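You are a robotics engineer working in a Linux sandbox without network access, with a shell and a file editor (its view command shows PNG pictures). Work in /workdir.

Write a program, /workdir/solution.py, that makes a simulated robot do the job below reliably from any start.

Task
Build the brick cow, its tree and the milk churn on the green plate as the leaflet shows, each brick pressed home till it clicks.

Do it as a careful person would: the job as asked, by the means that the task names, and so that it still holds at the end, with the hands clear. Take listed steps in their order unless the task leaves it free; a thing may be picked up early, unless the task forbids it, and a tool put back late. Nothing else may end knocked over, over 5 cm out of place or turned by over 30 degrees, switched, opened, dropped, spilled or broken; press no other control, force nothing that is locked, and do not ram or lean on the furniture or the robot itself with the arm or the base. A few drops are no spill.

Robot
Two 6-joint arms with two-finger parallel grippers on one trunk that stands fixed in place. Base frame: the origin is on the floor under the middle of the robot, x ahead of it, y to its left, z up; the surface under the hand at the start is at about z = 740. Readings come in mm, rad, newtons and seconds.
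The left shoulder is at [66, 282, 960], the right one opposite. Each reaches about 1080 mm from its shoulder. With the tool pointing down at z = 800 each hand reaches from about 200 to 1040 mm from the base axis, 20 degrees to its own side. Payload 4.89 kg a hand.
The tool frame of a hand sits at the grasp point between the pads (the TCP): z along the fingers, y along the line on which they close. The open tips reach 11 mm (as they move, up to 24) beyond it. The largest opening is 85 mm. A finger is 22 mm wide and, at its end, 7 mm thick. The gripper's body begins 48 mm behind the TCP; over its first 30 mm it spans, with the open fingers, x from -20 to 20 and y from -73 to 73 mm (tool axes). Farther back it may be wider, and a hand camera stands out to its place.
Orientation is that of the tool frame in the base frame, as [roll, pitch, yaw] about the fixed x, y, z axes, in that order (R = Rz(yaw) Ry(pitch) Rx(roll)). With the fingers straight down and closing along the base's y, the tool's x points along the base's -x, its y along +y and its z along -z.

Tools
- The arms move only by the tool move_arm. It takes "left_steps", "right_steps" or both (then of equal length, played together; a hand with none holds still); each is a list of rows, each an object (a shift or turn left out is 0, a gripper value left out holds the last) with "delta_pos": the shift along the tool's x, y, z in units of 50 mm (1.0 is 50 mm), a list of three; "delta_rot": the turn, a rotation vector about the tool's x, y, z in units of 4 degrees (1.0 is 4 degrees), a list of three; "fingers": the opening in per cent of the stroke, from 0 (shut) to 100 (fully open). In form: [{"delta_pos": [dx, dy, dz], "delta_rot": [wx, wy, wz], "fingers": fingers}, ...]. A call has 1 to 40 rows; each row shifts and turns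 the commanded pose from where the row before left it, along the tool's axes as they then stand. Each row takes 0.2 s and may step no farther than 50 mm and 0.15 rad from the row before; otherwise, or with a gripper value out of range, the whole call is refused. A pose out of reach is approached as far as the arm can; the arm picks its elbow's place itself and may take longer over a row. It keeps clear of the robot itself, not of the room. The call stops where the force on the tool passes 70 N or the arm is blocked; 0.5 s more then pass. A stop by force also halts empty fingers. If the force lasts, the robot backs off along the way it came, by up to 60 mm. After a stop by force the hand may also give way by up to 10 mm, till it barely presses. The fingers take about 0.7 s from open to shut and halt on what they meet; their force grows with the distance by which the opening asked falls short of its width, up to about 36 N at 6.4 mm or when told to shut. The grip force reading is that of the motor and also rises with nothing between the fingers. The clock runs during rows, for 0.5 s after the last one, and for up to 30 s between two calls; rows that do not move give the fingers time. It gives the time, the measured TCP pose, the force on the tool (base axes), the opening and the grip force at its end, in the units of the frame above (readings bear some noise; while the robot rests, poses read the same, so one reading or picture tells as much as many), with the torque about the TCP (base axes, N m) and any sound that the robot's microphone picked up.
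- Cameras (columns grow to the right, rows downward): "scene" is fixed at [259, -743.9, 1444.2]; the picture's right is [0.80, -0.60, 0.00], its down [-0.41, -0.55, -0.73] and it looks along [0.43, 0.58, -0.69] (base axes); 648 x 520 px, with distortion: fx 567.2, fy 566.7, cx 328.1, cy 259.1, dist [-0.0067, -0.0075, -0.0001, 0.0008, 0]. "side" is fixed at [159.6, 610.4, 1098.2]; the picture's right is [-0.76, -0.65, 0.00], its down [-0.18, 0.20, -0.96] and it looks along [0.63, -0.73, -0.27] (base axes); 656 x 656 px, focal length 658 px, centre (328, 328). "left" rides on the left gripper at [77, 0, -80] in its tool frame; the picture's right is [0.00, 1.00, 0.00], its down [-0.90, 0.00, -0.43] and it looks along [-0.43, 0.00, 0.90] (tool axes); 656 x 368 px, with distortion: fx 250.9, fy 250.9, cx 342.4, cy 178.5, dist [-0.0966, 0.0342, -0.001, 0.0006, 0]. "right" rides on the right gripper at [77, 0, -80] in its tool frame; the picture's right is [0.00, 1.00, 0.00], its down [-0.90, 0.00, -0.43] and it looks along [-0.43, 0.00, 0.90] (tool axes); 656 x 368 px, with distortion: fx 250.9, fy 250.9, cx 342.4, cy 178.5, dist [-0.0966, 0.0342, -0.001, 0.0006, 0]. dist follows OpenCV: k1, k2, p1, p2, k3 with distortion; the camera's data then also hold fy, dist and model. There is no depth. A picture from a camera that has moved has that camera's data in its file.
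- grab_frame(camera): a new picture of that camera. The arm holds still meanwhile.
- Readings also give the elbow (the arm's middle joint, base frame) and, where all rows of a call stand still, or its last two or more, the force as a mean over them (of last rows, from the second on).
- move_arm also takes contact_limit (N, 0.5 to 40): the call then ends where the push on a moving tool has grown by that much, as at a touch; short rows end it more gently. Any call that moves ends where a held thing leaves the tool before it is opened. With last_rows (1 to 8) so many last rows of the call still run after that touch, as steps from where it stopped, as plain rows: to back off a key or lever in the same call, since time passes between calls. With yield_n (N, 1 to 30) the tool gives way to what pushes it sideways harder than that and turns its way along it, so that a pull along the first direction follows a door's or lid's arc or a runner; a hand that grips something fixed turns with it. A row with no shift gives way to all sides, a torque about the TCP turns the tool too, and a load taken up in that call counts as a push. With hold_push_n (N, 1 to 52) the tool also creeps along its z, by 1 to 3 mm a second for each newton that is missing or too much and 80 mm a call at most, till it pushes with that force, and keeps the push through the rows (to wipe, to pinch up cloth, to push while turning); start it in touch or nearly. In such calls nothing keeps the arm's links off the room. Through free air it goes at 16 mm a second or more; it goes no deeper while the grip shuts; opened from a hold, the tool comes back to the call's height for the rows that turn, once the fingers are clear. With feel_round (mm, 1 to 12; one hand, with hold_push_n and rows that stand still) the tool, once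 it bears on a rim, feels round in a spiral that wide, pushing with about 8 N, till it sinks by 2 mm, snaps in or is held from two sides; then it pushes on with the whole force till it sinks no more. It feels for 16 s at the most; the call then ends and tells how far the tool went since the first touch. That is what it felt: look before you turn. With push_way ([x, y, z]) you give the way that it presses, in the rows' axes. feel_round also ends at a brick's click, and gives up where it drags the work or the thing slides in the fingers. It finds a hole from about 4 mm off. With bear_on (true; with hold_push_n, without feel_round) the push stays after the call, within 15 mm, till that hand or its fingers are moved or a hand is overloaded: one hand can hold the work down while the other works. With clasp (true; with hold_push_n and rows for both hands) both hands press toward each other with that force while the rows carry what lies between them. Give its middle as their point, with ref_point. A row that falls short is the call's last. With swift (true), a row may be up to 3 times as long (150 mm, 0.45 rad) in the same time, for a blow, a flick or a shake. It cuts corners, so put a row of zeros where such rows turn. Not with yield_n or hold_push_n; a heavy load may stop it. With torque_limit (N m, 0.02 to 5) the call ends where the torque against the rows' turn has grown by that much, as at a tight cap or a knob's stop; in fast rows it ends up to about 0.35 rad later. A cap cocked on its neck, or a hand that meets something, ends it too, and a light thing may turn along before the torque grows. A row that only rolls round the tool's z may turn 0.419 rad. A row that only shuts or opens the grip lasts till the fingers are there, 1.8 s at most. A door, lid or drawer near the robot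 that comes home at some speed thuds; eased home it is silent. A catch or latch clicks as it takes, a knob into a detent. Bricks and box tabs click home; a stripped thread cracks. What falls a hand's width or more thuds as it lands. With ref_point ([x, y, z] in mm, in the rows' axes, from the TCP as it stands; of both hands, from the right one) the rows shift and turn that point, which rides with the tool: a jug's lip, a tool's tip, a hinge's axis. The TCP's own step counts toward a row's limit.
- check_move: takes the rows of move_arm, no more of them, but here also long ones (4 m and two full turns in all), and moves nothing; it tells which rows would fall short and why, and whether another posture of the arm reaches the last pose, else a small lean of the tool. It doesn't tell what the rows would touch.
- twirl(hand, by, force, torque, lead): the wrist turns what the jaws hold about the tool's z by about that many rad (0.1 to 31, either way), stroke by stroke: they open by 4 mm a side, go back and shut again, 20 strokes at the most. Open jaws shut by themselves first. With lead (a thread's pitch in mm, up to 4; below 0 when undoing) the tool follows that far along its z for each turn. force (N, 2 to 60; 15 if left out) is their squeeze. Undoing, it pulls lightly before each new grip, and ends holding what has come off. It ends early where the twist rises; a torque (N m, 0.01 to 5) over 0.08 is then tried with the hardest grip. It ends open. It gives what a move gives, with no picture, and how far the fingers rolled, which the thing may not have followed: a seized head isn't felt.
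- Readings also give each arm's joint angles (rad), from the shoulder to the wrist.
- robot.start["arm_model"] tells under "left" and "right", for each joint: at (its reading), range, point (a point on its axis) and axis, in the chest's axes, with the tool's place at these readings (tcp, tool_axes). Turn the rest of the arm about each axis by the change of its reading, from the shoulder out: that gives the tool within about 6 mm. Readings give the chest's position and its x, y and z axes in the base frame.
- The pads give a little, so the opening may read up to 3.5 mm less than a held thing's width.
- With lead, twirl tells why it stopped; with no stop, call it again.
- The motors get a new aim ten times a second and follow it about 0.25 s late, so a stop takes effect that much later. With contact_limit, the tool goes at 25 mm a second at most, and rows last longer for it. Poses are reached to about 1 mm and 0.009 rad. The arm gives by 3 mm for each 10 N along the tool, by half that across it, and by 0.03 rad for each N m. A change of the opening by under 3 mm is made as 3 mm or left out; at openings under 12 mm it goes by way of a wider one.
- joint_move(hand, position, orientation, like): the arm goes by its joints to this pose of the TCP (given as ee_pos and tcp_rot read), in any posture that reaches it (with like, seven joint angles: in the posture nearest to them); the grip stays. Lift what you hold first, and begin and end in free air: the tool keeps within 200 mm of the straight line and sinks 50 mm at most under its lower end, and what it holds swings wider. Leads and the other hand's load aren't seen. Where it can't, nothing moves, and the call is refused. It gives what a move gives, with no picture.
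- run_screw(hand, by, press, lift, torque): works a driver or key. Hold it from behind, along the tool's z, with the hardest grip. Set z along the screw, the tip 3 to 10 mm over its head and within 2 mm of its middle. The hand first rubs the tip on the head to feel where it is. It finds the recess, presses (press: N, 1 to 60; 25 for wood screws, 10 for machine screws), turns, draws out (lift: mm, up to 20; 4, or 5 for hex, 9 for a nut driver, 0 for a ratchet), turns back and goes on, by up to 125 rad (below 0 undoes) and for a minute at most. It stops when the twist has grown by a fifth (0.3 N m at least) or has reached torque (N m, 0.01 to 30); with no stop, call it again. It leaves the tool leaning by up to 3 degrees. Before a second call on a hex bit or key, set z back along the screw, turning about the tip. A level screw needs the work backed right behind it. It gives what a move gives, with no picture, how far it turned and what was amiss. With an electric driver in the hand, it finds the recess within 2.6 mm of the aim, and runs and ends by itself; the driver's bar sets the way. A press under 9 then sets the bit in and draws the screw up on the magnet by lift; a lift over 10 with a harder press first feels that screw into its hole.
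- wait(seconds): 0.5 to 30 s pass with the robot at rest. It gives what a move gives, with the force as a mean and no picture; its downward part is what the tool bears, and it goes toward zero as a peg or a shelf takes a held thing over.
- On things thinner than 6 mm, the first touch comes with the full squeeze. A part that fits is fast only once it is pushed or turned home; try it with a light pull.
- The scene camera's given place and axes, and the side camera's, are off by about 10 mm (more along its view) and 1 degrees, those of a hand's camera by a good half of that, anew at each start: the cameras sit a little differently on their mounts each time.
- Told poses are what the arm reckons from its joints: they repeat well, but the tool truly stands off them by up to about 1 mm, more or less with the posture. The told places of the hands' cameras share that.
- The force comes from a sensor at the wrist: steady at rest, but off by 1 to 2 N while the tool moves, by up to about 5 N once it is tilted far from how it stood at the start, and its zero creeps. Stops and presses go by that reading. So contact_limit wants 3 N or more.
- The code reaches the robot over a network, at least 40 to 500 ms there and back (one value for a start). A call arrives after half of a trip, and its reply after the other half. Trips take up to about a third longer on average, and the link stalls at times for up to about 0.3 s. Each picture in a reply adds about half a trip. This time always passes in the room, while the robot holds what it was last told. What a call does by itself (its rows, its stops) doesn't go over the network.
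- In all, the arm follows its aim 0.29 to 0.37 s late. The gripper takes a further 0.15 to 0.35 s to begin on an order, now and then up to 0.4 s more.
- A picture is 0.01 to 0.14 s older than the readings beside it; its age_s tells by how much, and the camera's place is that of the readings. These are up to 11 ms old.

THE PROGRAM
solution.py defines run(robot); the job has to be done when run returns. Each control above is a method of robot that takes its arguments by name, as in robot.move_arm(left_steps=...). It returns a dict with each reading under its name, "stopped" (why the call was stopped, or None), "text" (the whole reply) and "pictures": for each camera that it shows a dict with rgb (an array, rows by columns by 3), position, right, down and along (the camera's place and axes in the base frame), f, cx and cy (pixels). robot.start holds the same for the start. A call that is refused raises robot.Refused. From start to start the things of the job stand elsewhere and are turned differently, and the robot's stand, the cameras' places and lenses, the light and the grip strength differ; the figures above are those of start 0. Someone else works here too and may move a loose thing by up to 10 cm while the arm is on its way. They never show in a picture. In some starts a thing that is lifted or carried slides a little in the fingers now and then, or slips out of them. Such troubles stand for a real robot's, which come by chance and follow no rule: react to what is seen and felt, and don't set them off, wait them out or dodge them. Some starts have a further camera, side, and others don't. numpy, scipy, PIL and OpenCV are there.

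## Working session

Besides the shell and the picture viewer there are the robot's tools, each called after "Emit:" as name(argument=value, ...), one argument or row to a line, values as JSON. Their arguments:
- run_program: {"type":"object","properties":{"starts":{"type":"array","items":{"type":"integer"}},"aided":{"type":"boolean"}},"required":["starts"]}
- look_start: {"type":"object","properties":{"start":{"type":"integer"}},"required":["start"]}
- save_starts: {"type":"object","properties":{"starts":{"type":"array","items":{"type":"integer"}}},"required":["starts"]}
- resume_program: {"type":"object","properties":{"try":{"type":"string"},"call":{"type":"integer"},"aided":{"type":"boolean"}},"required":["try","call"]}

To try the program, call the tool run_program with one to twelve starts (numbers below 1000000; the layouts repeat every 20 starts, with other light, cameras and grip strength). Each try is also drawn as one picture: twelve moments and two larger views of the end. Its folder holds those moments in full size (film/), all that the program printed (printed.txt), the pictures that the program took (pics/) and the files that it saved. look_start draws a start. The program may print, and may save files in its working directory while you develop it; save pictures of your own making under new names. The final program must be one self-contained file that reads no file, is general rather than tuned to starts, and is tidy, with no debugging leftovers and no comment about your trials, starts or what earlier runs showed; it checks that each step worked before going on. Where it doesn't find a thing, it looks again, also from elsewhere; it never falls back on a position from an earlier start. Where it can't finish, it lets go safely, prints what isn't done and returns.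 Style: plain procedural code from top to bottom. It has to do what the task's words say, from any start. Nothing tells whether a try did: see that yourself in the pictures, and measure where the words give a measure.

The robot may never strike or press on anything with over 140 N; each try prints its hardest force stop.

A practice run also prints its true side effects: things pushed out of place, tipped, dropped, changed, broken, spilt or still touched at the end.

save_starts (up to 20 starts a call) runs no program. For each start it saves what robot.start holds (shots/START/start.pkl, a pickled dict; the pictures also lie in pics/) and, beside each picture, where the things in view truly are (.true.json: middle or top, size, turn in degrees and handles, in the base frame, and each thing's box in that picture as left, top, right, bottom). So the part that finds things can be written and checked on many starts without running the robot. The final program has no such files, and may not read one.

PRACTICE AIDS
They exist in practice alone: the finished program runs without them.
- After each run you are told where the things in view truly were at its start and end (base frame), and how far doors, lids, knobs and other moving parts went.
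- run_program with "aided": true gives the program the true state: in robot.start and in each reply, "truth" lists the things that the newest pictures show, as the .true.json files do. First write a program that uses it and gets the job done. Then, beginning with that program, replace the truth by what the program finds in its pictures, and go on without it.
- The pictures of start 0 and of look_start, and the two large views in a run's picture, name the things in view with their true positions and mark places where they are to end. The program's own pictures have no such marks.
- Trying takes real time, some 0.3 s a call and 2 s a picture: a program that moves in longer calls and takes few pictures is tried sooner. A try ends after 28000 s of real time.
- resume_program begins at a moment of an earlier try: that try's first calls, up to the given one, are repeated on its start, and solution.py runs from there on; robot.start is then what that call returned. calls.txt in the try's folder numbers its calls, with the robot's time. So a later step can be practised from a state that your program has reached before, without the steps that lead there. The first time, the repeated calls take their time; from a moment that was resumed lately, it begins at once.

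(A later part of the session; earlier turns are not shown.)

```bash
cd /workdir; cat src/6_act.py
```

```text
# ---------------------------------------------------------------- handling a part

def viewpoints(hand, pose, skin, aheads=(40, 25, 10, -5), ups=(30, 45, 70, 100, 130)):
    """The poses above and ahead of a working pose from which the camera sees that place, the best first."""
    things = obstacles()
    for up, ahead in product(ups, aheads):
        there = raised(pose @ flat(-ahead, 0, 0), up)
        above = raised(pose, there[2, 3] - pose[2, 3])
        if reachable(hand, there) and all(clearance(one, skin, things) > 8 for one in [above] + between(hand, above, there, 15)):
            yield there


def sight_part(plan, opening):
    """Looks at the part from close by and corrects its pose. False if it isn't where it was."""
    hand, part, kind = plan['hand'], plan['part'], plan['part']['kind']
    length = half_size(kind).max()
    pose = part['pose'] @ plan['grasp']['pose']
    aheads = [ahead for ahead in (55, 40, 25, 10, -5) if ahead < 88 - length]
    there = next(viewpoints(hand, pose, hand_skin(opening), aheads, (45, 65, 90, 120, 160)), drawn_in(hand, raised(pose, 160)))
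    if not travel(hand, there, opening):
        return False
    view = masked(look(hand), [(other, pose) for other, pose in built_parts() if pose[2, 3] + KINDS[other][4] > part['pose'][2, 3]])
    yaws = heading(part['pose']) + np.linspace(-1, 1, 9) * (5 / length if length > 10 else 0)
    _, share, pose = scan([view], kind, square_round(part['pose'][:2, 3], 22), part['pose'][2, 3], yaws)
    six, agreed = fit(view, [(kind, pose)], pose, (3, 3, 0.6, 0, 0, 0.1 * (length > 10)))
    trace('sight', kind, 'scan', share, 'fit', agreed, 'moved', deg6(inv(part['pose']) @ pose @ nudge(six))[[0, 1, 2, 5]])  # DEV
    upside_down = pose @ stance(0, 0, KINDS[kind][4] + STUD_HEIGHT)
    upright = rings_seen([view], kind, pose)[0] > max(rings_seen([view], kind, upside_down)[1], 0)
    if share < 0.35 or agreed < 0.4 or not upright or np.hypot(*(pose - part['pose'])[:2, 3]) > 9:
        return False
    part['pose'] = pose @ nudge(six)
    return True


def grip_seen(view, held, slack):
    """How the held part seems to have moved about the pinch, and how well it agrees with the picture."""
    pose = view['tool'] @ held['grip']
    return fit(view, [(held['kind'], pose)], pose @ held['pinch'], slack, (4, 3, 2, 1.5, 1.5))


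def shift_grip(held, six):
    held['grip'] = held['grip'] @ held['pinch'] @ nudge(six) @ inv(held['pinch'])


def pick(plan):
    """Takes the part. False, with the hand open and above the table, if that fails."""
    hand, part, grasp = plan['hand'], plan['part'], plan['grasp']
    kind, width, things = part['kind'], grasp['width'], obstacles(part)
    opening = width + next((more for more in (14, 10) if clearance(part['pose'] @ grasp['pose'], hand_skin(width + more), things) > 4), 7)
    if not sight_part(plan, opening):
        return False
    pose = part['pose'] @ grasp['pose']
    above = drawn_in(hand, raised(pose, max(state['aim'][hand][2, 3] - pose[2, 3], 28)))
    if not (move(hand, above, raised(pose, 26)) and move(hand, pose, step=5, contact_limit=5)):
        move(hand, above)
        return False
    held = {'hand': hand, 'kind': kind, 'width': width, 'pinch': grasp['pinch'], 'from': part['pose']}
    set_fingers(hand, 0)
    state['held'] = held
    if holding():
        view = look(hand)
        held['grip'] = inv(view['tool']) @ part['pose']
        off = six_of(inv(part['pose'] @ grasp['pinch']) @ view['tool'] @ inv(grasp['pose']) @ grasp['pinch'])
        round_one = KINDS[kind][1] == 'round'
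        shift_grip(held, off * (0, 1, 0, 0, 0, not round_one))
        held['slack'] = (3, 0.4, 0, 0, 0, 0.005 if not round_one else 0.1 * (width > 20))
        six, agreed = grip_seen(view, held, held['slack'])
        trace('gripped', reading(hand, 'gripper_width'), reading(hand, 'gripper_force'), 'off', deg6(nudge(off)), 'seen', deg6(nudge(six))[[0, 1, 5]], agreed, 'free', deg6(nudge(grip_seen(view, held, (3, .4, 3, 0, .1, .005))[0]))[[0, 2, 4]])  # DEV
        if agreed > 0.3 and abs(six[0]) < 2.5:
            shift_grip(held, six * (0, 1, 0, 0, 0, 1))
            held['bias'], held['agreed'] = six[0], agreed
            state['loose'] = [other for other in state['loose'] if other is not part]
            move(hand, drawn_in(hand, raised(pose, 32)), step=16)
            return True
    state['held'] = None
    set_fingers(hand, opening)
    move(hand, above)
    return False


def check_grip(view):
    """Whether the part still sits in the fingers as it was taken."""
    held = state['held']
    six, agreed = grip_seen(view, held, held['slack'])
    trace('held', 'dx', six[0] - held['bias'], deg6(nudge(six))[[1, 5]], agreed, 'free', deg6(nudge(grip_seen(view, held, (3, .4, 3, 0, .1, .005))[0]))[[0, 2, 4]])  # DEV
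    shift, share = {'yellow': (1.7, 0.3), 'black': (1.2, 0.6)}.get(KINDS[held['kind']][0], (0.6, 0.6))
    if min(abs(six[0] - held['bias']), abs(six[0])) > shift or agreed < share * held['agreed']:
        return False
    shift_grip(held, six * (0, 0.5, 0, 0, 0, 0.5))
    return True


def let_go():
    """Opens the fingers a little and lifts them off the part."""
    held, state['held'] = state['held'], None
    set_fingers(held['hand'], held['width'] + 7)
    move(held['hand'], drawn_in(held['hand'], raised(state['aim'][held['hand']], 32)), step=16)


def set_down(spot):
    """Stands the held part on the table. Where something lies on that spot, it keeps hold."""
    held = state['held']
    hand, pose = held['hand'], spot @ inv(held['grip'])
    if not (travel(hand, drawn_in(hand, raised(pose, 45))) and holding()):
        return
    move(hand, raised(pose, -2), step=4, contact_limit=4, pressing=True)
    trace('set down', deg6(inv(pose) @ tool(hand)), np.array(reading(hand, 'wrist_force')))  # DEV
    state['aim'][hand] = tool(hand)
    if tool(hand)[2, 3] > pose[2, 3] + 10:
        move(hand, drawn_in(hand, raised(pose, 45)))
    elif holding():
        let_go()
        if spot[2, 2] > 0.999:
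            state['loose'].append({'kind': held['kind'], 'pose': spot})


def spare_spot():
    """Another free spot on the table for the held part, near the hand and within its reach."""
    held = state['held']
    pose = tool(held['hand']) @ held['grip']
    pose[2, 3] -= carry(pose, hull_points(held['kind']))[:, 2].min()
    spots = [flat(*spot[:2] - pose[:2, 3], spot[2]) @ pose for spot in free_spots(held, pose[:2, 3])
             if np.hypot(*spot[:2] - pose[:2, 3]) > 50]
    return next((spot for spot in spots if strain(held['hand'], spot @ inv(held['grip'])) < np.inf), held['from'])


def put_away(spot):
    """Frees the hand: puts its part on this spot of the table or, failing that, on another. False if the part has slipped out."""
    for attempt in range(3):
        if holding():
            set_down(spare_spot() if attempt or spot is None else spot)
    if state['held'] is None:
        return True
    let_go()
    return False


def sight_plate(view):
    """Measures the plate's pose anew. False if it isn't where it was."""
    plate, bare = state['plate'], masked(view, built_parts())
    bare['seen'] *= view['seen']
    yaws = heading(plate) + np.radians([-1.5, 0, 1.5])
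    rough = scan([bare], PLATE, square_round(plate[:2, 3], 4), plate[2, 3], yaws)[2]
    plate = flat(*(rough - plate)[:2, 3], 0) @ plate @ flat(0, 0, 0, heading(rough) - heading(plate))
    parts = [(PLATE, plate)] + [(kind, plate @ pose) for kind, pose in state['built']]
    six, agreed = fit(view, parts, plate, (3, 3, 1, 0.003, 0.003, 0.03))
    trace('plate', deg6(inv(state['plate']) @ plate @ nudge(six)), 'fit', agreed)  # DEV
    state['plate lost'] = agreed < 0.5 or not rim_agrees(bare, plate @ nudge(six))
    if not state['plate lost']:
        state['plate'] = plate @ nudge(six)
    return not state['plate lost']


def seat_viewpoint(seat, studs):
    """The pose from which the camera best sees the seat's studs past the held part."""
    held = state['held']
    hand, pose = held['hand'], state['plate'] @ seat @ inv(held['grip'])
    holes = carry(state['plate'] @ seat, studs + (0, 0, STUD_HEIGHT))

    def shown(there):
        eye = (there @ state['mount'][hand])[:3, 3]
        return min(in_sight(holes, eye, [(held['kind'], there @ held['grip'])] + built_parts()).sum(), 4)

    return max(viewpoints(hand, pose, hand_skin(held['width'], held)), key=shown, default=drawn_in(hand, raised(pose, 130)))


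def sight_seat(view, seat):
    """The seat's pose as the studs round it show it; None if the plate isn't there."""
    held = state['held']
    view = masked(view, [(held['kind'], view['tool'] @ held['grip'])])
    if not sight_plate(view):
        return None
    pose, parts = state['plate'] @ seat, [(PLATE, state['plate'])] + built_parts()
    within = np.linalg.norm(half_size(held['kind'])) + 14
    six = fit(view, parts, pose, (0.4, 0.4, 0, 0, 0, 0.003), (2, 1.5, 1.5), within)[0]
    trace('seat', deg6(nudge(six))[[0, 1, 5]])  # DEV
    return pose @ nudge(six)


def away_from_neighbours(kind, seat):
    """The direction, in the seat's frame, that leads away from a brick which the part will touch at its side."""
    for other, pose in state['built']:
        there = (inv(seat) @ pose)[:3, 3]
        if abs(there[2]) < 1 and outside(other, carry(inv(pose) @ seat, np.c_[top_outline(kind)[0], 0 * top_outline(kind)[0][:, 0]])).min() < 1:
            return -there[:2] / np.linalg.norm(there[:2])
    return np.zeros(2)


def line_up(pose, away, studs):
    """Brings the held part to rest just over its studs and lightly against its neighbour. False if it can't.

    Each approach is a step big enough for the arm to make, and is repeated till it ends close enough."""
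    held = state['held']
    hand, to_tool = held['hand'], inv(held['grip'])
    aside = pose @ flat(*3.5 * away, 10.5, 0.022) @ to_tool
    if not move(hand, raised(aside, max(state['aim'][hand][2, 3] - aside[2, 3], 3))):
        return False
    pose = pose @ flat(*-0.2 * away, 0)
    for _ in range(8):
        if not (move(hand, aside, step=10, contact_limit=6) and move(hand, raised(pose, HOVER) @ to_tool) and holding()):
            return False
        off = (carry(inv(pose) @ tool(hand) @ held['grip'], studs) - studs)[:, :2]
        shove = min(off.mean(0) @ away, 0) * away
        pose = pose @ flat(*shove, 0)
        trace('hover', deg6(inv(pose) @ tool(hand) @ held['grip']), np.linalg.norm(off - shove, axis=1).max(), np.linalg.norm(shove))  # DEV
        if np.linalg.norm(off - shove, axis=1).max() < 0.4:
            break
    return True


def unseated():
    """How many of the parts that count as built have not clicked, or have popped off since."""
    return len(state['built']) - state['heard']['click'] + state['heard']['pop']


def press(hand, force, allowed, lean=None):
    """From the hover, pushes down in small steps up to the force, or till no more joints than allowed are open; then eases off.

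    Gives the height left over the seat. On a part that juts out the push has a lean, and ends if it levers a joint open."""
    idle, start, heard = reading(hand, 'wrist_force')[2], state['aim'][hand], dict(state['heard'])
    zero = np.array(reading(hand, 'wrist_force'))  # DEV
    for depth in np.arange(HOVER - 1, 40, 2):
        aside = np.zeros(2) if lean is None else lean * min(depth - 5, 8)
        moved = move(hand, flat(*aside, -depth) @ start, pressing=True, step=2.5)
        push, sunk = reading(hand, 'wrist_force')[2] - idle, start[2, 3] - tool(hand)[2, 3]
        levered = lean is not None and state['heard']['pop'] > heard['pop']
        trace(' press', depth, 'h', HOVER - sunk, 'F', push, 'side', (np.array(reading(hand, 'wrist_force')) - zero) @ state['plate'][:3, :2], 'xy', (tool(hand) - start)[:3, 3] @ state['plate'][:3, :2])  # DEV
        most = force if sunk > HOVER - ENTERED else min(force, 26)
        if unseated() <= allowed or levered or not moved or push > most or sunk > HOVER + 2.5:
            break
    if unseated() > allowed:
        move(hand, raised(start, -min(sunk, HOVER)), pressing=True)
    if unseated() <= allowed:
        move(hand, raised(start, -max(sunk - 0.3, HOVER - 1)), pressing=True)
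    return HOVER - sunk


def push_down(top, force, allowed, lean=None):
    """Presses with the shut fingertips on the studs at this pose of the plate's frame. Gives what press gives, or 0."""
    plan = pressing_plan(state['plate'] @ top)
    if plan is None:
        return 0
    hand, on_plate = plan['hand'], inv(state['plate']) @ plan['pose']
    set_fingers(hand, 0)
    there = next(viewpoints(hand, plan['pose'], hand_skin(0)), None)
    if there is not None and travel(hand, there):
        sight_plate(look(hand))
    pose = state['plate'] @ on_plate
    if not (travel(hand, raised(pose, HOVER + 6)) and move(hand, raised(pose, HOVER))):
        return 0
    height = press(hand, force, allowed, lean)
    move(hand, drawn_in(hand, raised(pose, HOVER + 15)))
    return height


def firm_up(allowed):
    """Presses on top of each stack, the newest first, as long as more joints than allowed are open."""
    for foot in [seat for _, seat in state['built'][::-1] if seat[2, 3] < BRICK]:
        if unseated() > allowed:
            level = max(seat[2, 3] + KINDS[kind][4] for kind, seat in state['built'] if outside(kind, (inv(seat) @ foot)[:2, 3]) < 0)
            push_down(flat(*foot[:2, 3], level + STUD_HEIGHT), 30, allowed)
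            trace('!firm up', state['heard'], unseated())  # DEV


def lean_for(kind, seat):
    """None, or the slant of the push on a part that juts out beyond the legs: the nose's leans towards them, a horn's is straight."""
    if KINDS[kind][1] == 'slope' or len(studs_of(kind)) == 1:
        return -0.2 * (state['plate'] @ seat)[:2, :2] @ away_from_neighbours(kind, seat)
    return None


def push_home(kind, seat, heard):
    """Presses a part that stands free on its seat from above, unless it has clicked since these sounds. True once it is home."""
    studs, lean = studs_under(kind, seat, state['built']), lean_for(kind, seat)
    before = len(state['built']) - heard['click'] + heard['pop']
    state['built'].append((kind, seat))
    top = seat @ flat(*studs.mean(0)[:2], KINDS[kind][4] + STUD_HEIGHT)
    if KINDS[kind][1] == 'slope':
        top = top @ nudge([-PITCH / 2, 0, -0.4, 0, 0.1, 0])  # tipped, so that the push falls on the studs' front rims
    for attempt, times in enumerate((1.4, 1.9, 1.9)):
        if attempt == 2 or (lean is not None and state['heard']['pop'] > heard['pop']):
            firm_up(before)
        if unseated() <= before:
            return True
        trace('!no click', kind)  # DEV
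        height = push_down(top, times * (6 + 2.8 * len(studs)), before, lean)
        if abs(height) > (ENTERED if attempt else 3):
            break
    if unseated() <= before or abs(height) < ENTERED:
        return True
    trace('!no click from above', kind)  # DEV
    state['misses'] += 1
    state['built'].pop()
    state['loose'].append({'kind': kind, 'pose': raised(state['plate'] @ seat, STUD_HEIGHT)})
    return False


def seat_part(seat, offset):
    """Carries the held part to its seat and presses it home, aiming off by the offset. True once it is on its studs.

    A part that may have entered is never lifted, as the plate would come with it: it is pressed again from above."""
    held = state['held']
    hand, kind = held['hand'], held['kind']
    studs = studs_under(kind, seat, state['built'])
    if not (travel(hand, seat_viewpoint(seat, studs)) and holding()):
        return False
    view = look(hand)
    pose = sight_seat(view, seat) if check_grip(view) else None
    if pose is None or not line_up(pose @ flat(*held['pinch'][:2, :2] @ offset, 0), away_from_neighbours(kind, seat), studs):
        return False
    heard = dict(state['heard'])
    height = press(hand, 6 + 2.8 * len(studs), unseated() - 1, lean_for(kind, seat))
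    if state['heard'] == heard and len(studs) == 1 and height > ENTERED:
        trace('!no click', kind)  # DEV
        state['misses'] += 1
        return False
    let_go()
    return push_home(kind, seat, heard)


def has_landed(plan):
    """Whether the part that has just slipped out stands square on its seat. If it stands askew there, it counts as loose."""
    kind, seat = plan['part']['kind'], state['plate'] @ plan['seat']
    part = {'kind': kind, 'pose': raised(seat, 3.5)}
    if np.hypot(*(tool(plan['hand']) - seat)[:2, 3]) > 50 or not sight_part({**plan, 'part': part}, plan['grasp']['width'] + 14):
        return False
    studs = studs_under(kind, plan['seat'], state['built'])
    trace('!landed', deg6(inv(seat) @ part['pose']))  # DEV
    if np.linalg.norm((carry(inv(seat) @ part['pose'], studs) - studs)[:, :2], axis=1).max() < 2.5:
        return True
    state['loose'].append(part)
    return False
```

```bash
cd /workdir; cat src/5_plan.py src/8_main.py
```

```text
# ---------------------------------------------------------------- planning

def seat_of(step):
    """A leaflet step's pose in the plate's frame."""
    _, u, v, level, quarters = step
    return flat((u - 6) * PITCH, (v - 4) * PITCH, THIN + level * BRICK, quarters * np.pi / 2)


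def studs_under(kind, seat, built):
    """The studs that a part sits on, in its own frame."""
    below = [(PLATE, np.eye(4))] + built
    studs = np.vstack([carry(inv(seat) @ pose, np.c_[studs_of(other), np.full(len(studs_of(other)), KINDS[other][4])])
                       for other, pose in below])
    return studs[(abs(studs[:, 2]) < 1) & (outside(kind, studs) < 0)]


def grasps(kind):
    """The ways to hold a part: a cost, the tool's pose in the part's frame, the frame of the pinch and the width."""
    shape, height, half = KINDS[kind][1], KINDS[kind][4], half_size(kind)
    count = {'box': 4, 'slope': 2, 'round': 24 if half[0] > 10 else 12}[shape]
    ways = []
    for yaw in np.arange(count) * 2 * np.pi / count:
        length, width = 2 * (half if abs(np.cos(yaw)) > 0.5 else half[::-1])
        offsets = [offset for offset in (0, 8, -8, 24, -24) if offset == 0 or abs(offset) < length / 2 - 14]
        for tilt in np.radians([0, 15, -15, 30, -30]) if width < 70 else []:
            for offset in offsets:
                pinch = flat(0, 0, 0, yaw) @ flat(offset, 0, height / 2)
                lowest = (6.5 if height == BRICK else 1.2) - height / 2
                tip = fingertip(width)
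                pose = pinch @ stance((6 - tip) * np.sin(tilt), 0, lowest + tip * np.cos(tilt) + 11 * abs(np.sin(tilt)), 0, tilt)
                cost = (tilt / 0.26) ** 2 * (1.5 if height == BRICK else 6) + 1.5 * (width > length)
                ways.append({'cost': cost, 'pose': pose, 'pinch': pinch, 'width': width})
    return ways


def strain(hand, pose):
    """What a working pose costs the arm: more if it has failed repeatedly, infinite if it or the pose above it is out of reach."""
    if not (reachable(hand, pose) and reachable(hand, raised(pose, 35))):
        return np.inf
    span, azimuth = arm_span(hand, pose)
    failures = sum(hand == other and abs((pose - there) * (60, 60, 60, 1)).max() < 7 for other, there in state['failed'])
    return 0.1 * wrap(heading(pose) - azimuth) ** 2 + max(span - 760, 0) / 60 + 2 * max(failures - 1, 0)


def crowding(pose, width, things):
    """What the lack of room costs a grasp; infinite if the fingers don't fit."""
    room = min(clearance(pose, hand_skin(width + more), things) for more in (0, 7))
    return np.inf if room < 2 else 0.3 * max(7 - room, 0)


def cheapest(options):
    """The best of (cost, plan, poses with the things round them), looking at the room only where it matters."""
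    best = None
    for cost, plan, stops in sorted((one for one in options if one[0] < np.inf), key=lambda one: one[0]):
        if best is not None and cost >= best['cost']:
            break
        for pose, things in stops:
            cost += crowding(pose, plan['grasp']['width'], things) if cost < np.inf else 0
        if cost < (np.inf if best is None else best['cost']):
            best = {**plan, 'cost': cost}
    return best


def ways_to_seat(kind, seat, plate, built):
    """Each hand, grasp and turn of the part that can reach the seat, with its cost and the tool's pose there."""
    middle = studs_under(kind, seat, built).mean(0)
    turn = np.pi / 6 if half_size(kind)[0] < 10 else symmetry(kind)
    ways = []
    for grasp in grasps(kind):
        for spin in (flat(0, 0, 0, yaw) for yaw in np.arange(0, 6.28, turn)):
            off_middle = np.hypot(*((spin @ grasp['pinch'])[:2, 3] - middle[:2]))
            pose = plate @ seat @ spin @ grasp['pose']
            for hand in SIDE if off_middle < 10 else []:
                cost = grasp['cost'] + 0.4 * off_middle + strain(hand, pose)
                if cost < np.inf:
                    ways.append((cost, {'hand': hand, 'grasp': grasp, 'seat': seat @ spin}, pose))
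    return ways


def direct_plan(parts, ways):
    """The best way for one hand to take one of the parts straight to its seat, or None."""
    options = []
    for part in parts:
        things = obstacles(part)
        for cost, plan, pose in ways:
            pick = part['pose'] @ plan['grasp']['pose']
            cost += strain(plan['hand'], pick) + 0.3 * (plan['hand'] != state['busy'])
            options.append((cost, {**plan, 'part': part}, [(pick, things), (pose, things)]))
    return cheapest(options)


def free_spots(part, near):
    """Spots on the table with room for the part and the fingers, the nearest to the given place first."""
    radius = np.linalg.norm(half_size(part['kind']))
    spots = np.stack(np.meshgrid(GRID_X[::10], GRID_Y[::10], [state['table']]), -1).reshape(-1, 3)
    spots = spots[state['work area'][cell_of(spots)] > radius]
    room = state['foot'][cell_of(spots)[1]] - spots[:, 0] - 40
    for kind, pose in obstacles(part):
        room = np.minimum(room, outside(kind, carry(inv(pose), spots)) - (25 if kind == PLATE else 0))
    order = np.argsort(np.linalg.norm(spots[:, :2] - near, axis=1) + 12 * np.maximum(radius + 35 - room, 0))
    return spots[order][room[order] > radius + 5]


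def moving_plan(part, pose):
    """The best way for one hand to move a loose part to a pose on the table, or None."""
    things, options = obstacles(part), []
    for grasp in grasps(part['kind']):
        stops = [(where @ grasp['pose'], things) for where in (part['pose'], pose)]
        for hand in SIDE:
            cost = 0.5 * grasp['cost'] + 0.1 * np.hypot(*grasp['pinch'][:2, 3]) + sum(strain(hand, stop) for stop, _ in stops)
            options.append((cost, {'hand': hand, 'grasp': grasp, 'part': part, 'spot': pose}, stops))
    return cheapest(options)


def relay_plan(parts, ways):
    """The best way to put one of the parts where a hand can take it to its seat well, or None."""
    best = None
    for part in parts:
        start = part['pose']
        for spot in free_spots(part, (0.75 * state['plate'][0, 3] + 100, 0))[:36:3]:
            for yaw in heading(start) + np.array([0, 0.7, -0.7, 1.6, -1.6]):
                first = moving_plan(part, flat(*spot, yaw))
                if first is not None and (best is None or first['cost'] + ways[0][0] < best['cost'] - 0.3):
                    part['pose'] = first['spot']
                    second = direct_plan([part], ways)
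                    part['pose'] = start
                    if second is not None and (best is None or first['cost'] + second['cost'] < best['cost']):
                        best = {**first, 'cost': first['cost'] + second['cost']}
            if best is not None and best['cost'] < ways[0][0] + 2:
                return best
    return best


def clearing_plan(part):
    """The best way to take a close neighbour of the part out of the fingers' way, or None."""
    others = [other for other in state['loose'] if other is not part]
    gaps = [outside(part['kind'], carry(inv(part['pose']), part_corners(other['kind'], other['pose']))).min() for other in others]
    for gap, other in sorted(zip(gaps, others), key=lambda pair: pair[0]):
        for spot in free_spots(other, other['pose'][:2, 3])[:12] if gap < 30 else []:
            plan = moving_plan(other, flat(*spot, heading(other['pose'])))
            if plan is not None:
                return plan
    return None


def plan_step(kind, seat):
    parts = [part for part in state['loose'] if part['kind'] == kind]
    parts = [part for part in parts if part['pose'][2, 3] > state['table'] + 3] or parts
    things = [(PLATE, state['plate'])] + built_parts()
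    ways = ways_to_seat(kind, seat, state['plate'], state['built'])
    ways = sorted(((cost, plan, pose) for cost, plan, pose in ways if clearance(pose, hand_skin(plan['grasp']['width']), things) > 2),
                  key=lambda way: way[0])
    if not (ways and parts):
        return None
    direct = direct_plan(parts, ways)
    if direct is not None and direct['cost'] < ways[0][0] + 4:
        return direct
    relay = relay_plan(parts, ways)
    if direct is None:
        return relay or clearing_plan(parts[0])
    return relay if relay is not None and relay['cost'] + 2.5 < direct['cost'] else direct


def pressing_plan(top):
    """The best hand and pose for resting the shut fingertips on the studs at this pose, tilted ones by their edge; or None."""
    things, options = obstacles(), []
    for tilt, yaw, hand in product((0, 0.2, -0.2, 0.4, -0.4), np.arange(4) * np.pi / 2, SIDE):
        pose = top @ stance(0, 0, 0, yaw, tilt) @ flat(-11 * np.sign(tilt), 0, -fingertip(0))
        cost = strain(hand, pose) + 40 * tilt ** 2 + 0.5 * (hand != state['busy'])
        cost += 0.1 * abs(wrap(heading(pose) - heading(state['aim'][hand])))
        options.append((cost, {'hand': hand, 'pose': pose, 'grasp': {'width': 0}}, [(raised(pose, 4), things)]))
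    return cheapest(options)


def building_cost(plate):
    """How awkward the seats are for the arms with the plate counted this way round."""
    built, total = [], 0
    for step in LEAFLET:
        things = [(kind, plate @ seat) for kind, seat in built]
        best = cheapest((cost, plan, [(pose, things)]) for cost, plan, pose in ways_to_seat(step[0], seat_of(step), plate, built))
        total += 1000 if best is None else best['cost']
        built.append((step[0], seat_of(step)))
    return total



# ---------------------------------------------------------------- the job

def add_part(step):
    """Does one step of the leaflet. True once its part is home."""
    kind, seat = step[0], seat_of(step)
    state['misses'], state['failed'] = 0, []
    for attempt in range(14):
        plan = plan_step(kind, seat)
        if plan is None:
            trace('!no plan', kind)  # DEV
            views = survey()
            take_stock(views)
            account_for_all(views)
            plan = plan_step(kind, seat)
        if plan is None:
            return False
        hand, origin = plan['hand'], plan['part']['pose']
        trace('PLAN', len(state['built']), kind, plan['hand'], 'relay %s' % plan['spot'][:2, 3] if 'spot' in plan else 'direct', plan['cost'], 'at', origin[:2, 3], 'grasp', deg6(plan['grasp']['pinch'])[[0, 1, 5]], 'tilt', np.degrees(np.arcsin((inv(plan['grasp']['pinch']) @ plan['grasp']['pose'])[0, 2])))  # DEV
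        if not pick(plan):
            state['failed'].append((hand, origin @ plan['grasp']['pose']))
            search(origin[:2, 3], plan['part'])
            continue
        if 'seat' in plan:
            if seat_part(plan['seat'], OFFSETS[state['misses'] % len(OFFSETS)]):
                return True
            if holding():
                trace('!put back', kind)  # DEV
                state['failed'].append((hand, state['plate'] @ plan['seat'] @ plan['grasp']['pose']))
        spot = plan.get('spot', origin if origin[2, 3] < state['table'] + 3 else None)
        dropped = state['held'] is not None and not put_away(spot)
        if state.pop('plate lost', False):
            views = find_plate()
            if views is None:
                return False
            take_stock(views)
            account_for_all(views)
        elif dropped:
            trace('!dropped', kind)  # DEV
            xy = tool(hand)[:2, 3]
            if 'seat' in plan and has_landed(plan) and push_home(kind, plan['seat'], dict(state['heard'])):
                return True
            if missing():
                search(xy)
        elif attempt % 4 == 3:
            search(origin[:2, 3], plan['part'])
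    return False


def build():
    views = get_ready()
    if views is not None:
        state['plate'] = min(state['plate'], state['plate'] @ flat(0, 0, 0, np.pi), key=building_cost)
        account_for_all(views)
        for step in LEAFLET:
            if not add_part(step):
                break
        firm_up(0)


def run(robot):
    state.clear()
    state.update({'robot': robot, 'reply': robot.start, 'busy': None, 'held': None, 'skins': {}, 'rays': {},
                  'heard': {'click': 0, 'pop': 0},
                  'mount': {hand: CAMERA_MOUNT for hand in SIDE}, 'wood': {hand: np.float32([0.17, -0.4, 5.1]) for hand in SIDE},
                  'table': TABLE_GUESS, 'foot': np.full(len(GRID_Y), 2 * GRID_X[-1]),
                  'plate': None, 'built': [], 'loose': [], 'failed': []})
    state['aim'] = {hand: tool(hand) for hand in SIDE}
    home = tool('right')
    try:
        build()
    except robot.Refused as refusal:
        print('The robot refused a move:', refusal)
        state['aim'] = {hand: tool(hand) for hand in SIDE}
        if state['held'] is not None:
            put_away(None)
    travel('right', home)
    undone = [step[0] for step in LEAFLET[len(state['built']):]]
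    if unseated() > 0:
        undone.append('a joint that has not clicked home')
    print('Not done: ' + ', '.join(undone) if undone else 'The cow, the tree and the churn are built.')
```

```bash
cd /workdir; cat src/7_fallen.py src/4_survey.py
```

```text
# ---------------------------------------------------------------- parts that have fallen

def rays_of(view):
    """For each pixel, its line of sight in the camera's frame, one unit deep."""
    if view['hand'] not in state['rays']:
        lens = np.array([[view['focal'][0], 0, view['centre'][0]], [0, view['focal'][1], view['centre'][1]], [0, 0, 1]])
        spots = np.float32(np.dstack(np.indices(view['colour'].shape)[::-1]))
        rays = cv2.undistortPoints(spots.reshape(-1, 1, 2), lens, view['dist']).reshape(spots.shape)
        state['rays'][view['hand']] = np.dstack([rays, np.ones(rays.shape[:2])])
    return state['rays'][view['hand']]


def votes_for(view, kind):
    """For each pixel: 1 where the part's colour shows and nothing known accounts for it, -1 where the part isn't, else 0."""
    colour, known = KINDS[kind][0], [thing for thing in obstacles() if thing[0] != PLATE]
    camera = camera_of(view)
    rays = rays_of(view) @ camera[:3, :3].T
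    ends = camera[:3, 3] + rays * (state['table'] - camera[2, 3]) / np.minimum(rays[..., 2:], -0.01)
    before_leaflet = ends[..., 0] < cv2.erode(state['foot'][None], np.ones((1, 101)))[0, cell_of(ends)[1]]
    shows = painted(view, colour) * masked(view, [thing for thing in known if KINDS[thing[0]][0] == colour])['seen']
    shows = cv2.morphologyEx(shows * (before_leaflet | (colour != 'pale')), cv2.MORPH_OPEN, np.ones((3, 3)))
    return shows - (painted(view, 'table') + painted(view, 'green')) * masked(view, known)['seen']


def best_voted(views, kind, *boxes):
    """The votes of the point in these boxes that most views agree to lie in the part, and that point."""
    pictures, best = [votes_for(view, kind) for view in views], []
    for low, high in boxes:
        low = np.maximum(low, (GRID_X[0], GRID_Y[0], state['table'] + 4))
        grid = np.stack(np.meshgrid(*(np.arange(a, b, 4.0) for a, b in zip(low, high)), indexing='ij'), -1)
        rows = grid.reshape(len(grid), -1, 3)
        votes = sum(sample(picture, pixels(view, carry(inv(camera_of(view)), rows))) for view, picture in zip(views, pictures))
        votes = votes * state['search area'][cell_of(rows)]
        votes = gaussian_filter(votes.reshape(grid.shape[:3]), (1.5, 1.5, 1), mode='nearest') - 0.004 * (grid[..., 2] - state['table'])
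        best.append((votes.max(), grid.reshape(-1, 3)[votes.argmax()]))
    return max(best, key=lambda one: one[0])


def extents(view, kind, middle):
    """How far the part's patch in a picture reaches in each of 24 directions, and whether it surely ends there."""
    votes, local = votes_for(view, kind), carry(inv(camera_of(view)), middle)
    _, labels = cv2.connectedComponents(cv2.morphologyEx(np.uint8(votes > 0), cv2.MORPH_CLOSE, np.ones((5, 5))))
    near = sample(labels.astype(np.float32), pixels(view, local + box_skin((-6, -6, 0), (6, 6, 0), 2))[None].round()).astype(int)
    if not near.any():
        return None
    patch = labels == np.bincount(near[near > 0]).argmax()
    rays = rays_of(view)[patch, :2] @ circle(24).T
    unsure = cv2.dilate(cv2.morphologyEx(np.uint8((votes == 0) & ~patch), cv2.MORPH_OPEN, np.ones((4, 4))), np.ones((9, 9)))
    return rays.max(0), unsure[patch][rays.argmax(0)] == 0


def rings_seen(views, kind, pose):
    """For a part's top and for its underside: above 0 if rings show where this pose has them, below 0 if not, 0 if no view faces it."""
    _, shape, along, across, height = KINDS[kind]
    below = (lattice(along - 1, across - 1), TUBE_RING) if along > 1 else (studs_of(kind), FOOT_RING)
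    steps, shifts = np.arange(-60, 61), np.int32(square_round(np.array([60, 60]), 3))
    yaws, scores = np.arange(0, 1.6, 0.1) if shape == 'round' else (-0.04, 0, 0.04), []
    for face, spots, ring in ((flat(0, 0, height + STUD_HEIGHT), studs_of(kind), STUD_RING), (stance(0, 0, 0), *below)):
        turned = [{**view, 'tool': inv(pose @ face) @ view['tool']} for view in views]
        rings = from_above(turned, steps, steps, 0, lambda view, uv: ring_layer(view, uv, *ring) - 0.45)[0]
        places = [shifts[:, None] + np.int32(np.round(spots @ flat(0, 0, 0, yaw)[:2, :2])) for yaw in yaws]
        scores.append(max(rings[tuple(place.T)].mean(0).max() for place in places))
    return np.array(scores).ravel()


def floor_under(point):
    """The height of the highest studs under a point, or else of the table."""
    tops = [place[2, 3] + KINDS[kind][4] for kind, place in obstacles() if outside(kind, carry(inv(place), point)) < 0]
    return max([state['table']] + [top + STUD_HEIGHT for top in tops if top < point[2]])


def lying_pose(views, kind, middle):
    """Fits the part's outline to the views, starting from each face that it could lie on. Gives the pose and its misfit."""
    found = [(view, *one) for view in views for one in [extents(view, kind, middle)] if one is not None]
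    if len(found) < 3:
        return None, np.inf
    cameras = np.array([inv(camera_of(view)) for view, _, _ in found])
    reaches, sure = (np.array([one[i] for one in found]) for i in (1, 2))
    sure = sure * (0.4 if KINDS[kind][0] == 'pale' else 1.0)
    centre, ways = flat(0, 0, -KINDS[kind][4] / 2), circle(24).T
    points = np.c_[carry(centre, hull_points(kind)), np.ones(len(hull_points(kind)))]

    def misses(six, start):
        local = points @ (cameras @ start @ nudge(six)).transpose(0, 2, 1)
        miss = (((local[..., :2] / local[..., 2:3]) @ ways).max(1) - reaches) * local[..., 2].mean(1, keepdims=True)
        miss = np.sign(miss) * np.sqrt(np.log1p((miss / 1.5) ** 2) * np.where(miss > 0, sure, 1) / len(found))
        pose = start @ nudge(six)
        return np.r_[miss.ravel(), (pose - start)[2] * (2, 2, 2, 0.08)]

    faces = [(0, 0), (90, 0), (0, -90), (180, 0)] + [(-90, 0), (0, 135)] * (KINDS[kind][1] == 'slope')
    fits = []
    for face in faces:
        for yaw in range(0, round(np.degrees(symmetry(kind))) if face in ((0, 0), (180, 0)) else 360, 45):
            start = frame(middle, Rotation.from_euler('xyz', (*face, yaw), degrees=True))
            start[2, 3] += floor_under(middle) - (points @ start[2]).min()
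            best = least_squares(misses, np.zeros(6), args=(start,), x_scale=(1, 1, 1, 0.05, 0.05, 0.05), max_nfev=25, ftol=1e-3)
            fits.append((2 * best.cost, start @ nudge(best.x) @ centre))
    least = min(misfit for misfit, _ in fits)
    fits = [(misfit - 12 * rings_seen(views, kind, pose).sum(), misfit, pose) for misfit, pose in fits if misfit < least + 6]
    state['fits'] = fits  # DEV
    _, misfit, pose = min(fits, key=lambda one: one[0])
    return pose, misfit


def standing(views, kind, middle):
    """The part that plainly stands upright at a point, or None. On the bare table it may be another one of that colour."""
    floor = floor_under(middle)
    if floor > state['table']:
        tries, least = [(kind, floor - sunk) for sunk in (0, 2, 4)], 0.5
    else:
        tries, least = {(other, floor) for other, *_ in LEAFLET[len(state['built']):] if KINDS[other][0] == KINDS[kind][0]}, 0.6
    _, share, pose, kind = max(((*scan(views, other, square_round(middle, int(half_size(other).max()) - 4), z), other)
                                for other, z in tries), key=lambda one: one[0])
    return {'kind': kind, 'pose': pose} if share > least and (floor > state['table'] or has_room(kind, pose)) else None


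def find_fallen(views, kind, hint):
    """Finds a part that may lie any way up, on the table or on other things, and looks at it from all round. Else None.

    Where the views don't show it clearly, it is sought at the hint. What stands there may prove to be of another kind."""
    plate = state['plate'][:3, 3]
    votes, middle = best_voted(views, kind, ((0, GRID_Y[0], 0), (GRID_X[-1], GRID_Y[-1], plate[2] + 40)),
                               (plate - 130, (*plate[:2] + 130, survey_height() - 50)))
    trace('!voted', kind, middle, votes)  # DEV
    middle = middle if votes > 1 else hint
    if middle is None:
        return None
    sides = [(0, 0, 160)] + [(yaw, 0.6, 160) for yaw in (2.3, 1.15, 0, -1.15, -2.3)]
    close = views_of(hand_for(middle[:2]), middle, sides)
    views = close + sorted(views, key=lambda view: np.linalg.norm(camera_of(view)[:3, 3] - middle))[:6]
    votes, middle = best_voted(views, kind, (middle - 40, middle + 40))
    upright = standing(close, kind, middle)
    if upright is not None:
        trace('!standing', kind, upright['kind'], upright['pose'][:2, 3])  # DEV
        return upright
    pose, misfit = lying_pose(views, kind, middle)
    trace('!lying', kind, middle, votes, 'misfit', misfit, *([] if pose is None else ['centre', carry(pose, np.array([0, 0, KINDS[kind][4] / 2 + 2.25])), 'up', pose[:3, 2], 'x', pose[:3, 0]]))  # DEV
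    if votes < 1 or misfit > 50:
        return None
    if pose[2, 2] > 0.99 and pose[2, 3] < state['table'] + 3 and has_room(kind, pose):
        pose = scan(close, kind, square_round(pose[:2, 3], 4), state['table'])[2]
    return {'kind': kind, 'pose': pose}


def turns_to_go(kind, down):
    """How many more times a part has to be turned over once it has settled, and the angle through which it settles."""
    half = np.r_[half_size(kind), KINDS[kind][4] / 2]
    axis = np.argmax(abs(down) / half)
    if axis == 2:
        turns = 0 if down[2] < 0 else 2
    elif KINDS[kind][1] == 'slope':
        turns = 1 if axis == 0 and down[0] < 0 else 2
    else:
        turns = 1 if half[1 - axis] < 35 else 2
    return turns, np.arccos(min(abs(down[axis]), 1))


def pinches_of(part):
    """The ways to close the fingers on a lying part, square to its faces or not: a cost, the pinch's frame and the width."""
    kind, pose = part['kind'], part['pose']
    hull, is_round = hull_points(kind), KINDS[kind][1] == 'round'
    level = flat(0, 0, 0, np.arctan2(pose[2, 1], pose[2, 0]) * is_round)
    turns = [(0, level @ nudge(np.r_[0, 0, 0, axis] * np.pi / 2)) for axis in ((0, 0, 0), (0, 0, 1), (1, 0, 0))]
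    askew = 0 if is_round and abs(pose[2, 2]) > 0.95 else 25
    turns += [(askew, inv(pose) @ flat(*pose[:3, 3], yaw)) for yaw in np.arange(8) * np.pi / 8]
    pinches = []
    for cost, turn in turns:
        points = carry(inv(turn), hull)
        middle, sizes = (points.min(0) + points.max(0)) / 2, np.ptp(points, axis=0)
        pinches += [(cost + 0.05 * abs(offset), turn @ flat(*middle + (offset, 0, 0)), sizes[1])
                    for offset in (0, 16, -16, 32, -32) if offset == 0 or abs(offset) < sizes[0] / 2 - 10]
    return pinches


def righting_ways(part):
    """The grasps of a lying part, each with a cost, a tilt for letting it go and the width; the best first."""
    tilts, ways = np.radians(np.arange(-45, 46, 15)), []
    for (cost, pinch, width), side, tilt in product(pinches_of(part), (0, np.pi), tilts):
        up = (part['pose'] @ pinch)[2, :3]
        grasp = pinch @ nudge([0, 0, 0, 0, np.arctan2(up[0], up[2]), 0]) @ stance(0, 0, 0, side, tilt)
        if width < 70 and abs(up[1]) < 0.65 and (part['pose'] @ grasp)[2, 2] < -0.66:
            for release in tilts:
                turns, settling = turns_to_go(part['kind'], -(stance(0, 0, 0, 0, release) @ inv(grasp))[2, :3])
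                more = 30 * turns + 25 * settling + 3 * tilt ** 2 + 3 * release ** 2 + 10 * up[1] ** 2 + 0.04 * width
                ways += [(cost + more, grasp, release, width)] if settling < 0.9 else []
    return sorted(ways, key=lambda way: way[0])


def righting_plan(part):
    """The best way to take a lying part and put it on a free spot of the table, upright or nearer to it; or None."""
    things, hull = obstacles(), hull_points(part['kind'])
    spots = free_spots(part, part['pose'][:2, 3])[:90:6]
    for _, grasp, release, width in righting_ways(part):
        for back in range(0, 13, 2):
            pose = grasp @ flat(0, 0, 8 - fingertip(width) - back)
            pick, place = part['pose'] @ pose, stance(0, 0, 0, 0, release)
            place = raised(place, -carry(place @ inv(pose), hull)[:, 2].min())
            hands = [hand for hand in sorted(SIDE, key=lambda hand: strain(hand, pick)) if strain(hand, pick) < np.inf]
            if not hands or carry(inv(pose), hull)[:, 2].min() < -42 or carry(place, hand_skin(width))[:, 2].min() < 2:
                continue
            if max(crowding(pick @ flat(0, 0, -away), width + 4, things) for away in (0, 15, 30)) == np.inf:
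                continue
            for hand, spot, turn in product(hands, spots, (0, 0.8, -0.8, 1.6, -1.6, 2.4, -2.4)):
                there = flat(*spot, heading(pick) + turn) @ place
                if strain(hand, there) < 1.5 and crowding(there, width + 4, things) < 1.5:
                    return {'hand': hand, 'pose': pose, 'width': width, 'spot': there @ inv(pose)}
            break
    return None


def stand_up(part):
    """Takes a lying part to a free spot, turning it towards upright. Gives the point where its middle should then be."""
    plan, middle = righting_plan(part), np.array([0, 0, KINDS[part['kind']][4] / 2])
    if plan is None:
        trace('!no righting plan')  # DEV
        return carry(part['pose'], middle)
    hand, width, pose = plan['hand'], plan['width'], part['pose'] @ plan['pose']
    trace('!righting', hand, 'width', width, 'approach', pose[:3, 2], 'release', (plan['spot'] @ plan['pose'])[:3, 2], 'up', plan['spot'][:3, 2], 'at', plan['spot'][:3, 3])  # DEV
    opening = next((width + more for more in (22, 16) if crowding(pose, width + more - 7, obstacles()) < np.inf), width + 11)
    near = drawn_in(hand, pose @ flat(0, 0, -32))
    above = drawn_in(hand, raised(near, 50))
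    if travel(hand, above, opening) and move(hand, near):
        move(hand, pose, step=5, contact_limit=4)
        trace('reached', deg6(inv(pose) @ tool(hand)))  # DEV
        if np.linalg.norm((tool(hand) - pose)[:3, 3]) < 5 and set_fingers(hand, 0) > 5:
            trace('pinched', reading(hand, 'gripper_width'))  # DEV
            state['held'] = {'hand': hand, 'kind': part['kind'], 'width': reading(hand, 'gripper_width'),
                             'grip': inv(plan['pose']), 'from': part['pose']}
            move(hand, near, step=10)
            put_away(plan['spot'])
        else:
            set_fingers(hand, opening)
            move(hand, near, step=10)
    move(hand, drawn_in(hand, raised(state['aim'][hand], 50)))
    return carry(min(part['pose'], plan['spot'], key=lambda place: np.hypot(*(place - tool(hand))[:2, 3])), middle)


def account_for_all(views):
    """Finds each part that the last stocktaking left missing, in its views or in further ones, and stands it up."""
    shifts, hints = [50, 0], {}
    for _ in range(10):
        part = next(filter(None, (find_fallen(views, kind, hints.pop(kind, None)) for kind in dict.fromkeys(missing()))), None)
        if part is None and not (missing() and shifts):
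            return
        if part is None:
            views = survey(shifts.pop())
        elif part['kind'] not in missing():
            views, state['loose'] = survey(), [part]
        elif part['pose'][2, 3] == state['table']:
            state['loose'].append(part)
            continue
        else:
            hints[part['kind']] = stand_up(part)
            if outside(PLATE, (inv(state['plate']) @ part['pose'])[:2, 3]) < 50:
                find_plate()
            views = views_round(hints[part['kind']][:2])
        take_stock(views)


def search(xy, doubted=None):
    """Takes stock round a spot and accounts for all parts. One that still seems to stand where it was doubted gets a closer look."""
    trace('!search', xy)  # DEV
    views = views_round(xy)
    take_stock(views)
    if doubted is not None:
        state['loose'] = [part for part in state['loose'] if np.hypot(*(part['pose'] - doubted['pose'])[:2, 3]) > 8]
    account_for_all(views)

# ---------------------------------------------------------------- looking round

def survey_height():
    return max([state['table'] + 190] + [pose[2, 3] + 80 for _, pose in built_parts()])


def survey(shift=0):
    """Pictures of the whole table in front of the robot, each hand taking its own side."""
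    views = []
    columns = [('right', -100), ('right', -350), ('right', -600), ('left', 150), ('left', 400)]
    for number, (hand, y) in enumerate(columns):
        rows = [(470, 0), (590, 0), (710, 0), (830, 0), (830, 0.4)]
        for x, tilt in rows[::-1] if number % 2 else rows:
            if travel(hand, drawn_in(hand, stance(x - abs(shift), y + 2 * shift, survey_height(), 0, tilt))):
                views.append(look(hand))
    return views


def hand_for(xy):
    """The hand that looks at a spot: the one at work, if it gets there easily."""
    hand = state['busy']
    if hand is None or SIDE[hand] * xy[1] < -150 or arm_span(hand, stance(*xy, 800))[0] > 840:
        return 'left' if xy[1] > 0 else 'right'
    return hand


def views_round(xy):
    """Pictures of the table round a spot."""
    hand, views = hand_for(xy), []
    for dx, dy in ((-70, -80), (40, -80), (150, -80), (150, 80), (40, 80), (-70, 80)):
        pose = drawn_in(hand, stance(np.clip(xy[0] + dx, 430, 880), xy[1] + dy, survey_height(), 0, 0.3 * (xy[0] + dx > 880)))
        if clearance(pose, hand_skin(85), []) > 10 and travel(hand, pose, 85):
            views.append(look(hand))
    return views


def views_of(hand, point, sides):
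    """Pictures of a point from these sides, each given as the tool's turn from the arm's line, its tilt and the distance."""
    azimuth, views = arm_span(hand, stance(*point[:2], 850))[1], []
    for yaw, tilt, distance in sides:
        pose = stance(0, 0, 0, azimuth + yaw, tilt)
        pose[:3, 3] = point - carry(pose @ CAMERA_MOUNT, np.array([0, -0.2, 1]) * distance)
        poses = (drawn_in(hand, raised(pose, up)) for up in range(0, 200, 10))
        pose = next((pose for pose in poses if clearance(pose, hand_skin(85), obstacles()) > 25 and wrist_clear(hand, pose)), None)
        if pose is not None and arm_span(hand, pose)[0] > 200 and travel(hand, pose):
            views.append(look(hand))
    return views


def find_plate():
    """Finds the plate again after it has been moved. Gives the views that show it, or None."""
    for shift in (None, 0):
        views = views_round(state['plate'][:2, 3]) if shift is None else survey(shift)
        rough = plate_in(colour_map(views))
        if rough is not None:
            yaw = heading(state['plate']) + wrap(2 * (heading(rough) - heading(state['plate']))) / 2
            state['plate'] = scan(views, PLATE, square_round(rough[:2, 3], 20), state['table'], yaw + np.radians(np.arange(-4, 4.1)))[2]
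            trace('!plate found', deg6(state['plate']))  # DEV
            return views
    return None


def calibrate(hand):
    """Finds how the hand's camera sits from pictures of the plate's studs. Gives the plate's pose, or None."""
    plate = state['plate']
    views = views_of(hand, plate[:3, 3], [(0, 0, 207), (1.1, 0, 177), (1.1, 0.4, 197), (0, 0.4, 177),
                                          (0, -0.3, 197), (-1.1, 0, 177), (-1.1, 0.4, 197)])
    if len(views) < 5:
        return None
    places, yaws = square_round(plate[:2, 3], 18), heading(plate) + np.radians([-3, -1.5, 0, 1.5, 3])
    sightings = [max((scan([view], PLATE, places, plate[2, 3] + dz, yaws) for dz in range(-15, 16, 5)),
                     key=lambda found: found[0])[2] for view in views]
    for _ in range(2):
        seen = [inv(camera_of(view)) @ pose @ nudge(fit(view, [(PLATE, pose)], pose, (10, 10, 10, 0.1, 0.1, 0.1), (4, 3, 2, 2, 1.5, 1.5))[0])
                for view, pose in zip(views, sightings)]

        def misses(both):
            return np.concatenate([six_of(inv(plate @ nudge(both[6:])) @ view['tool'] @ CAMERA_MOUNT @ nudge(both) @ pose)
                                   * (1, 1, 0.5, 60, 60, 150) for view, pose in zip(views, seen)])

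        best = least_squares(misses, np.zeros(12), loss='soft_l1', f_scale=0.3, x_scale=(1, 1, 1, 0.01, 0.01, 0.01) * 2)
        state['mount'][hand], plate = CAMERA_MOUNT @ nudge(best.x), plate @ nudge(best.x[6:])
        views, sightings = [masked(view) for view in views], [plate] * len(views)
    trace('calibrated', hand, deg6(nudge(best.x)), 'plate', deg6(plate), 'worst', abs(best.fun).reshape(-1, 6).max(1))  # DEV
    if (abs(best.fun).reshape(-1, 6).max(1) > 0.9).sum() < 2:
        return plate
    state['mount'][hand] = CAMERA_MOUNT
    return None


def mark_areas(colours):
    """Notes where parts may be put, which is among the others, and where fallen ones are sought: on all the bare table."""
    corners = np.vstack([part_corners(*thing) for thing in obstacles()])
    among = cv2.fillConvexPoly(np.zeros(colours.shape, np.uint8), cv2.convexHull(np.int32(cell_of(corners)[::-1]).T.copy()), 1)
    state['work area'] = 2 * cv2.distanceTransform(among, cv2.DIST_L2, 5)
    bare = np.uint8(colours == 0) | cv2.dilate(among, np.ones((31, 31)))
    state['search area'] = cv2.erode(bare, np.ones((25, 25))) * (GRID_X[:, None] < state['foot'] - 8)


def get_ready():
    """Surveys the table, calibrates both cameras and lists the loose parts. Gives the survey's views, or None."""
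    state['busy'] = 'left'
    for shift in (0, 50, -50):
        state['plate'] = None
        views = survey(shift)
        colours = colour_map(views)
        state['plate'] = plate_in(colours)
        if state['plate'] is None:
            continue
        state['foot'] = leaflet_foot(colours)
        plates = [calibrate(hand) for hand in ('left', 'right')]
        if all(plate is not None for plate in plates):
            state['plate'], state['table'] = plates[1], np.mean([plate[2, 3] for plate in plates])
            colours = colour_map([masked(view) for view in views])
            state['foot'] = leaflet_foot(colours)
            take_stock(views)
            mark_areas(colours)
            return views
    return None
```

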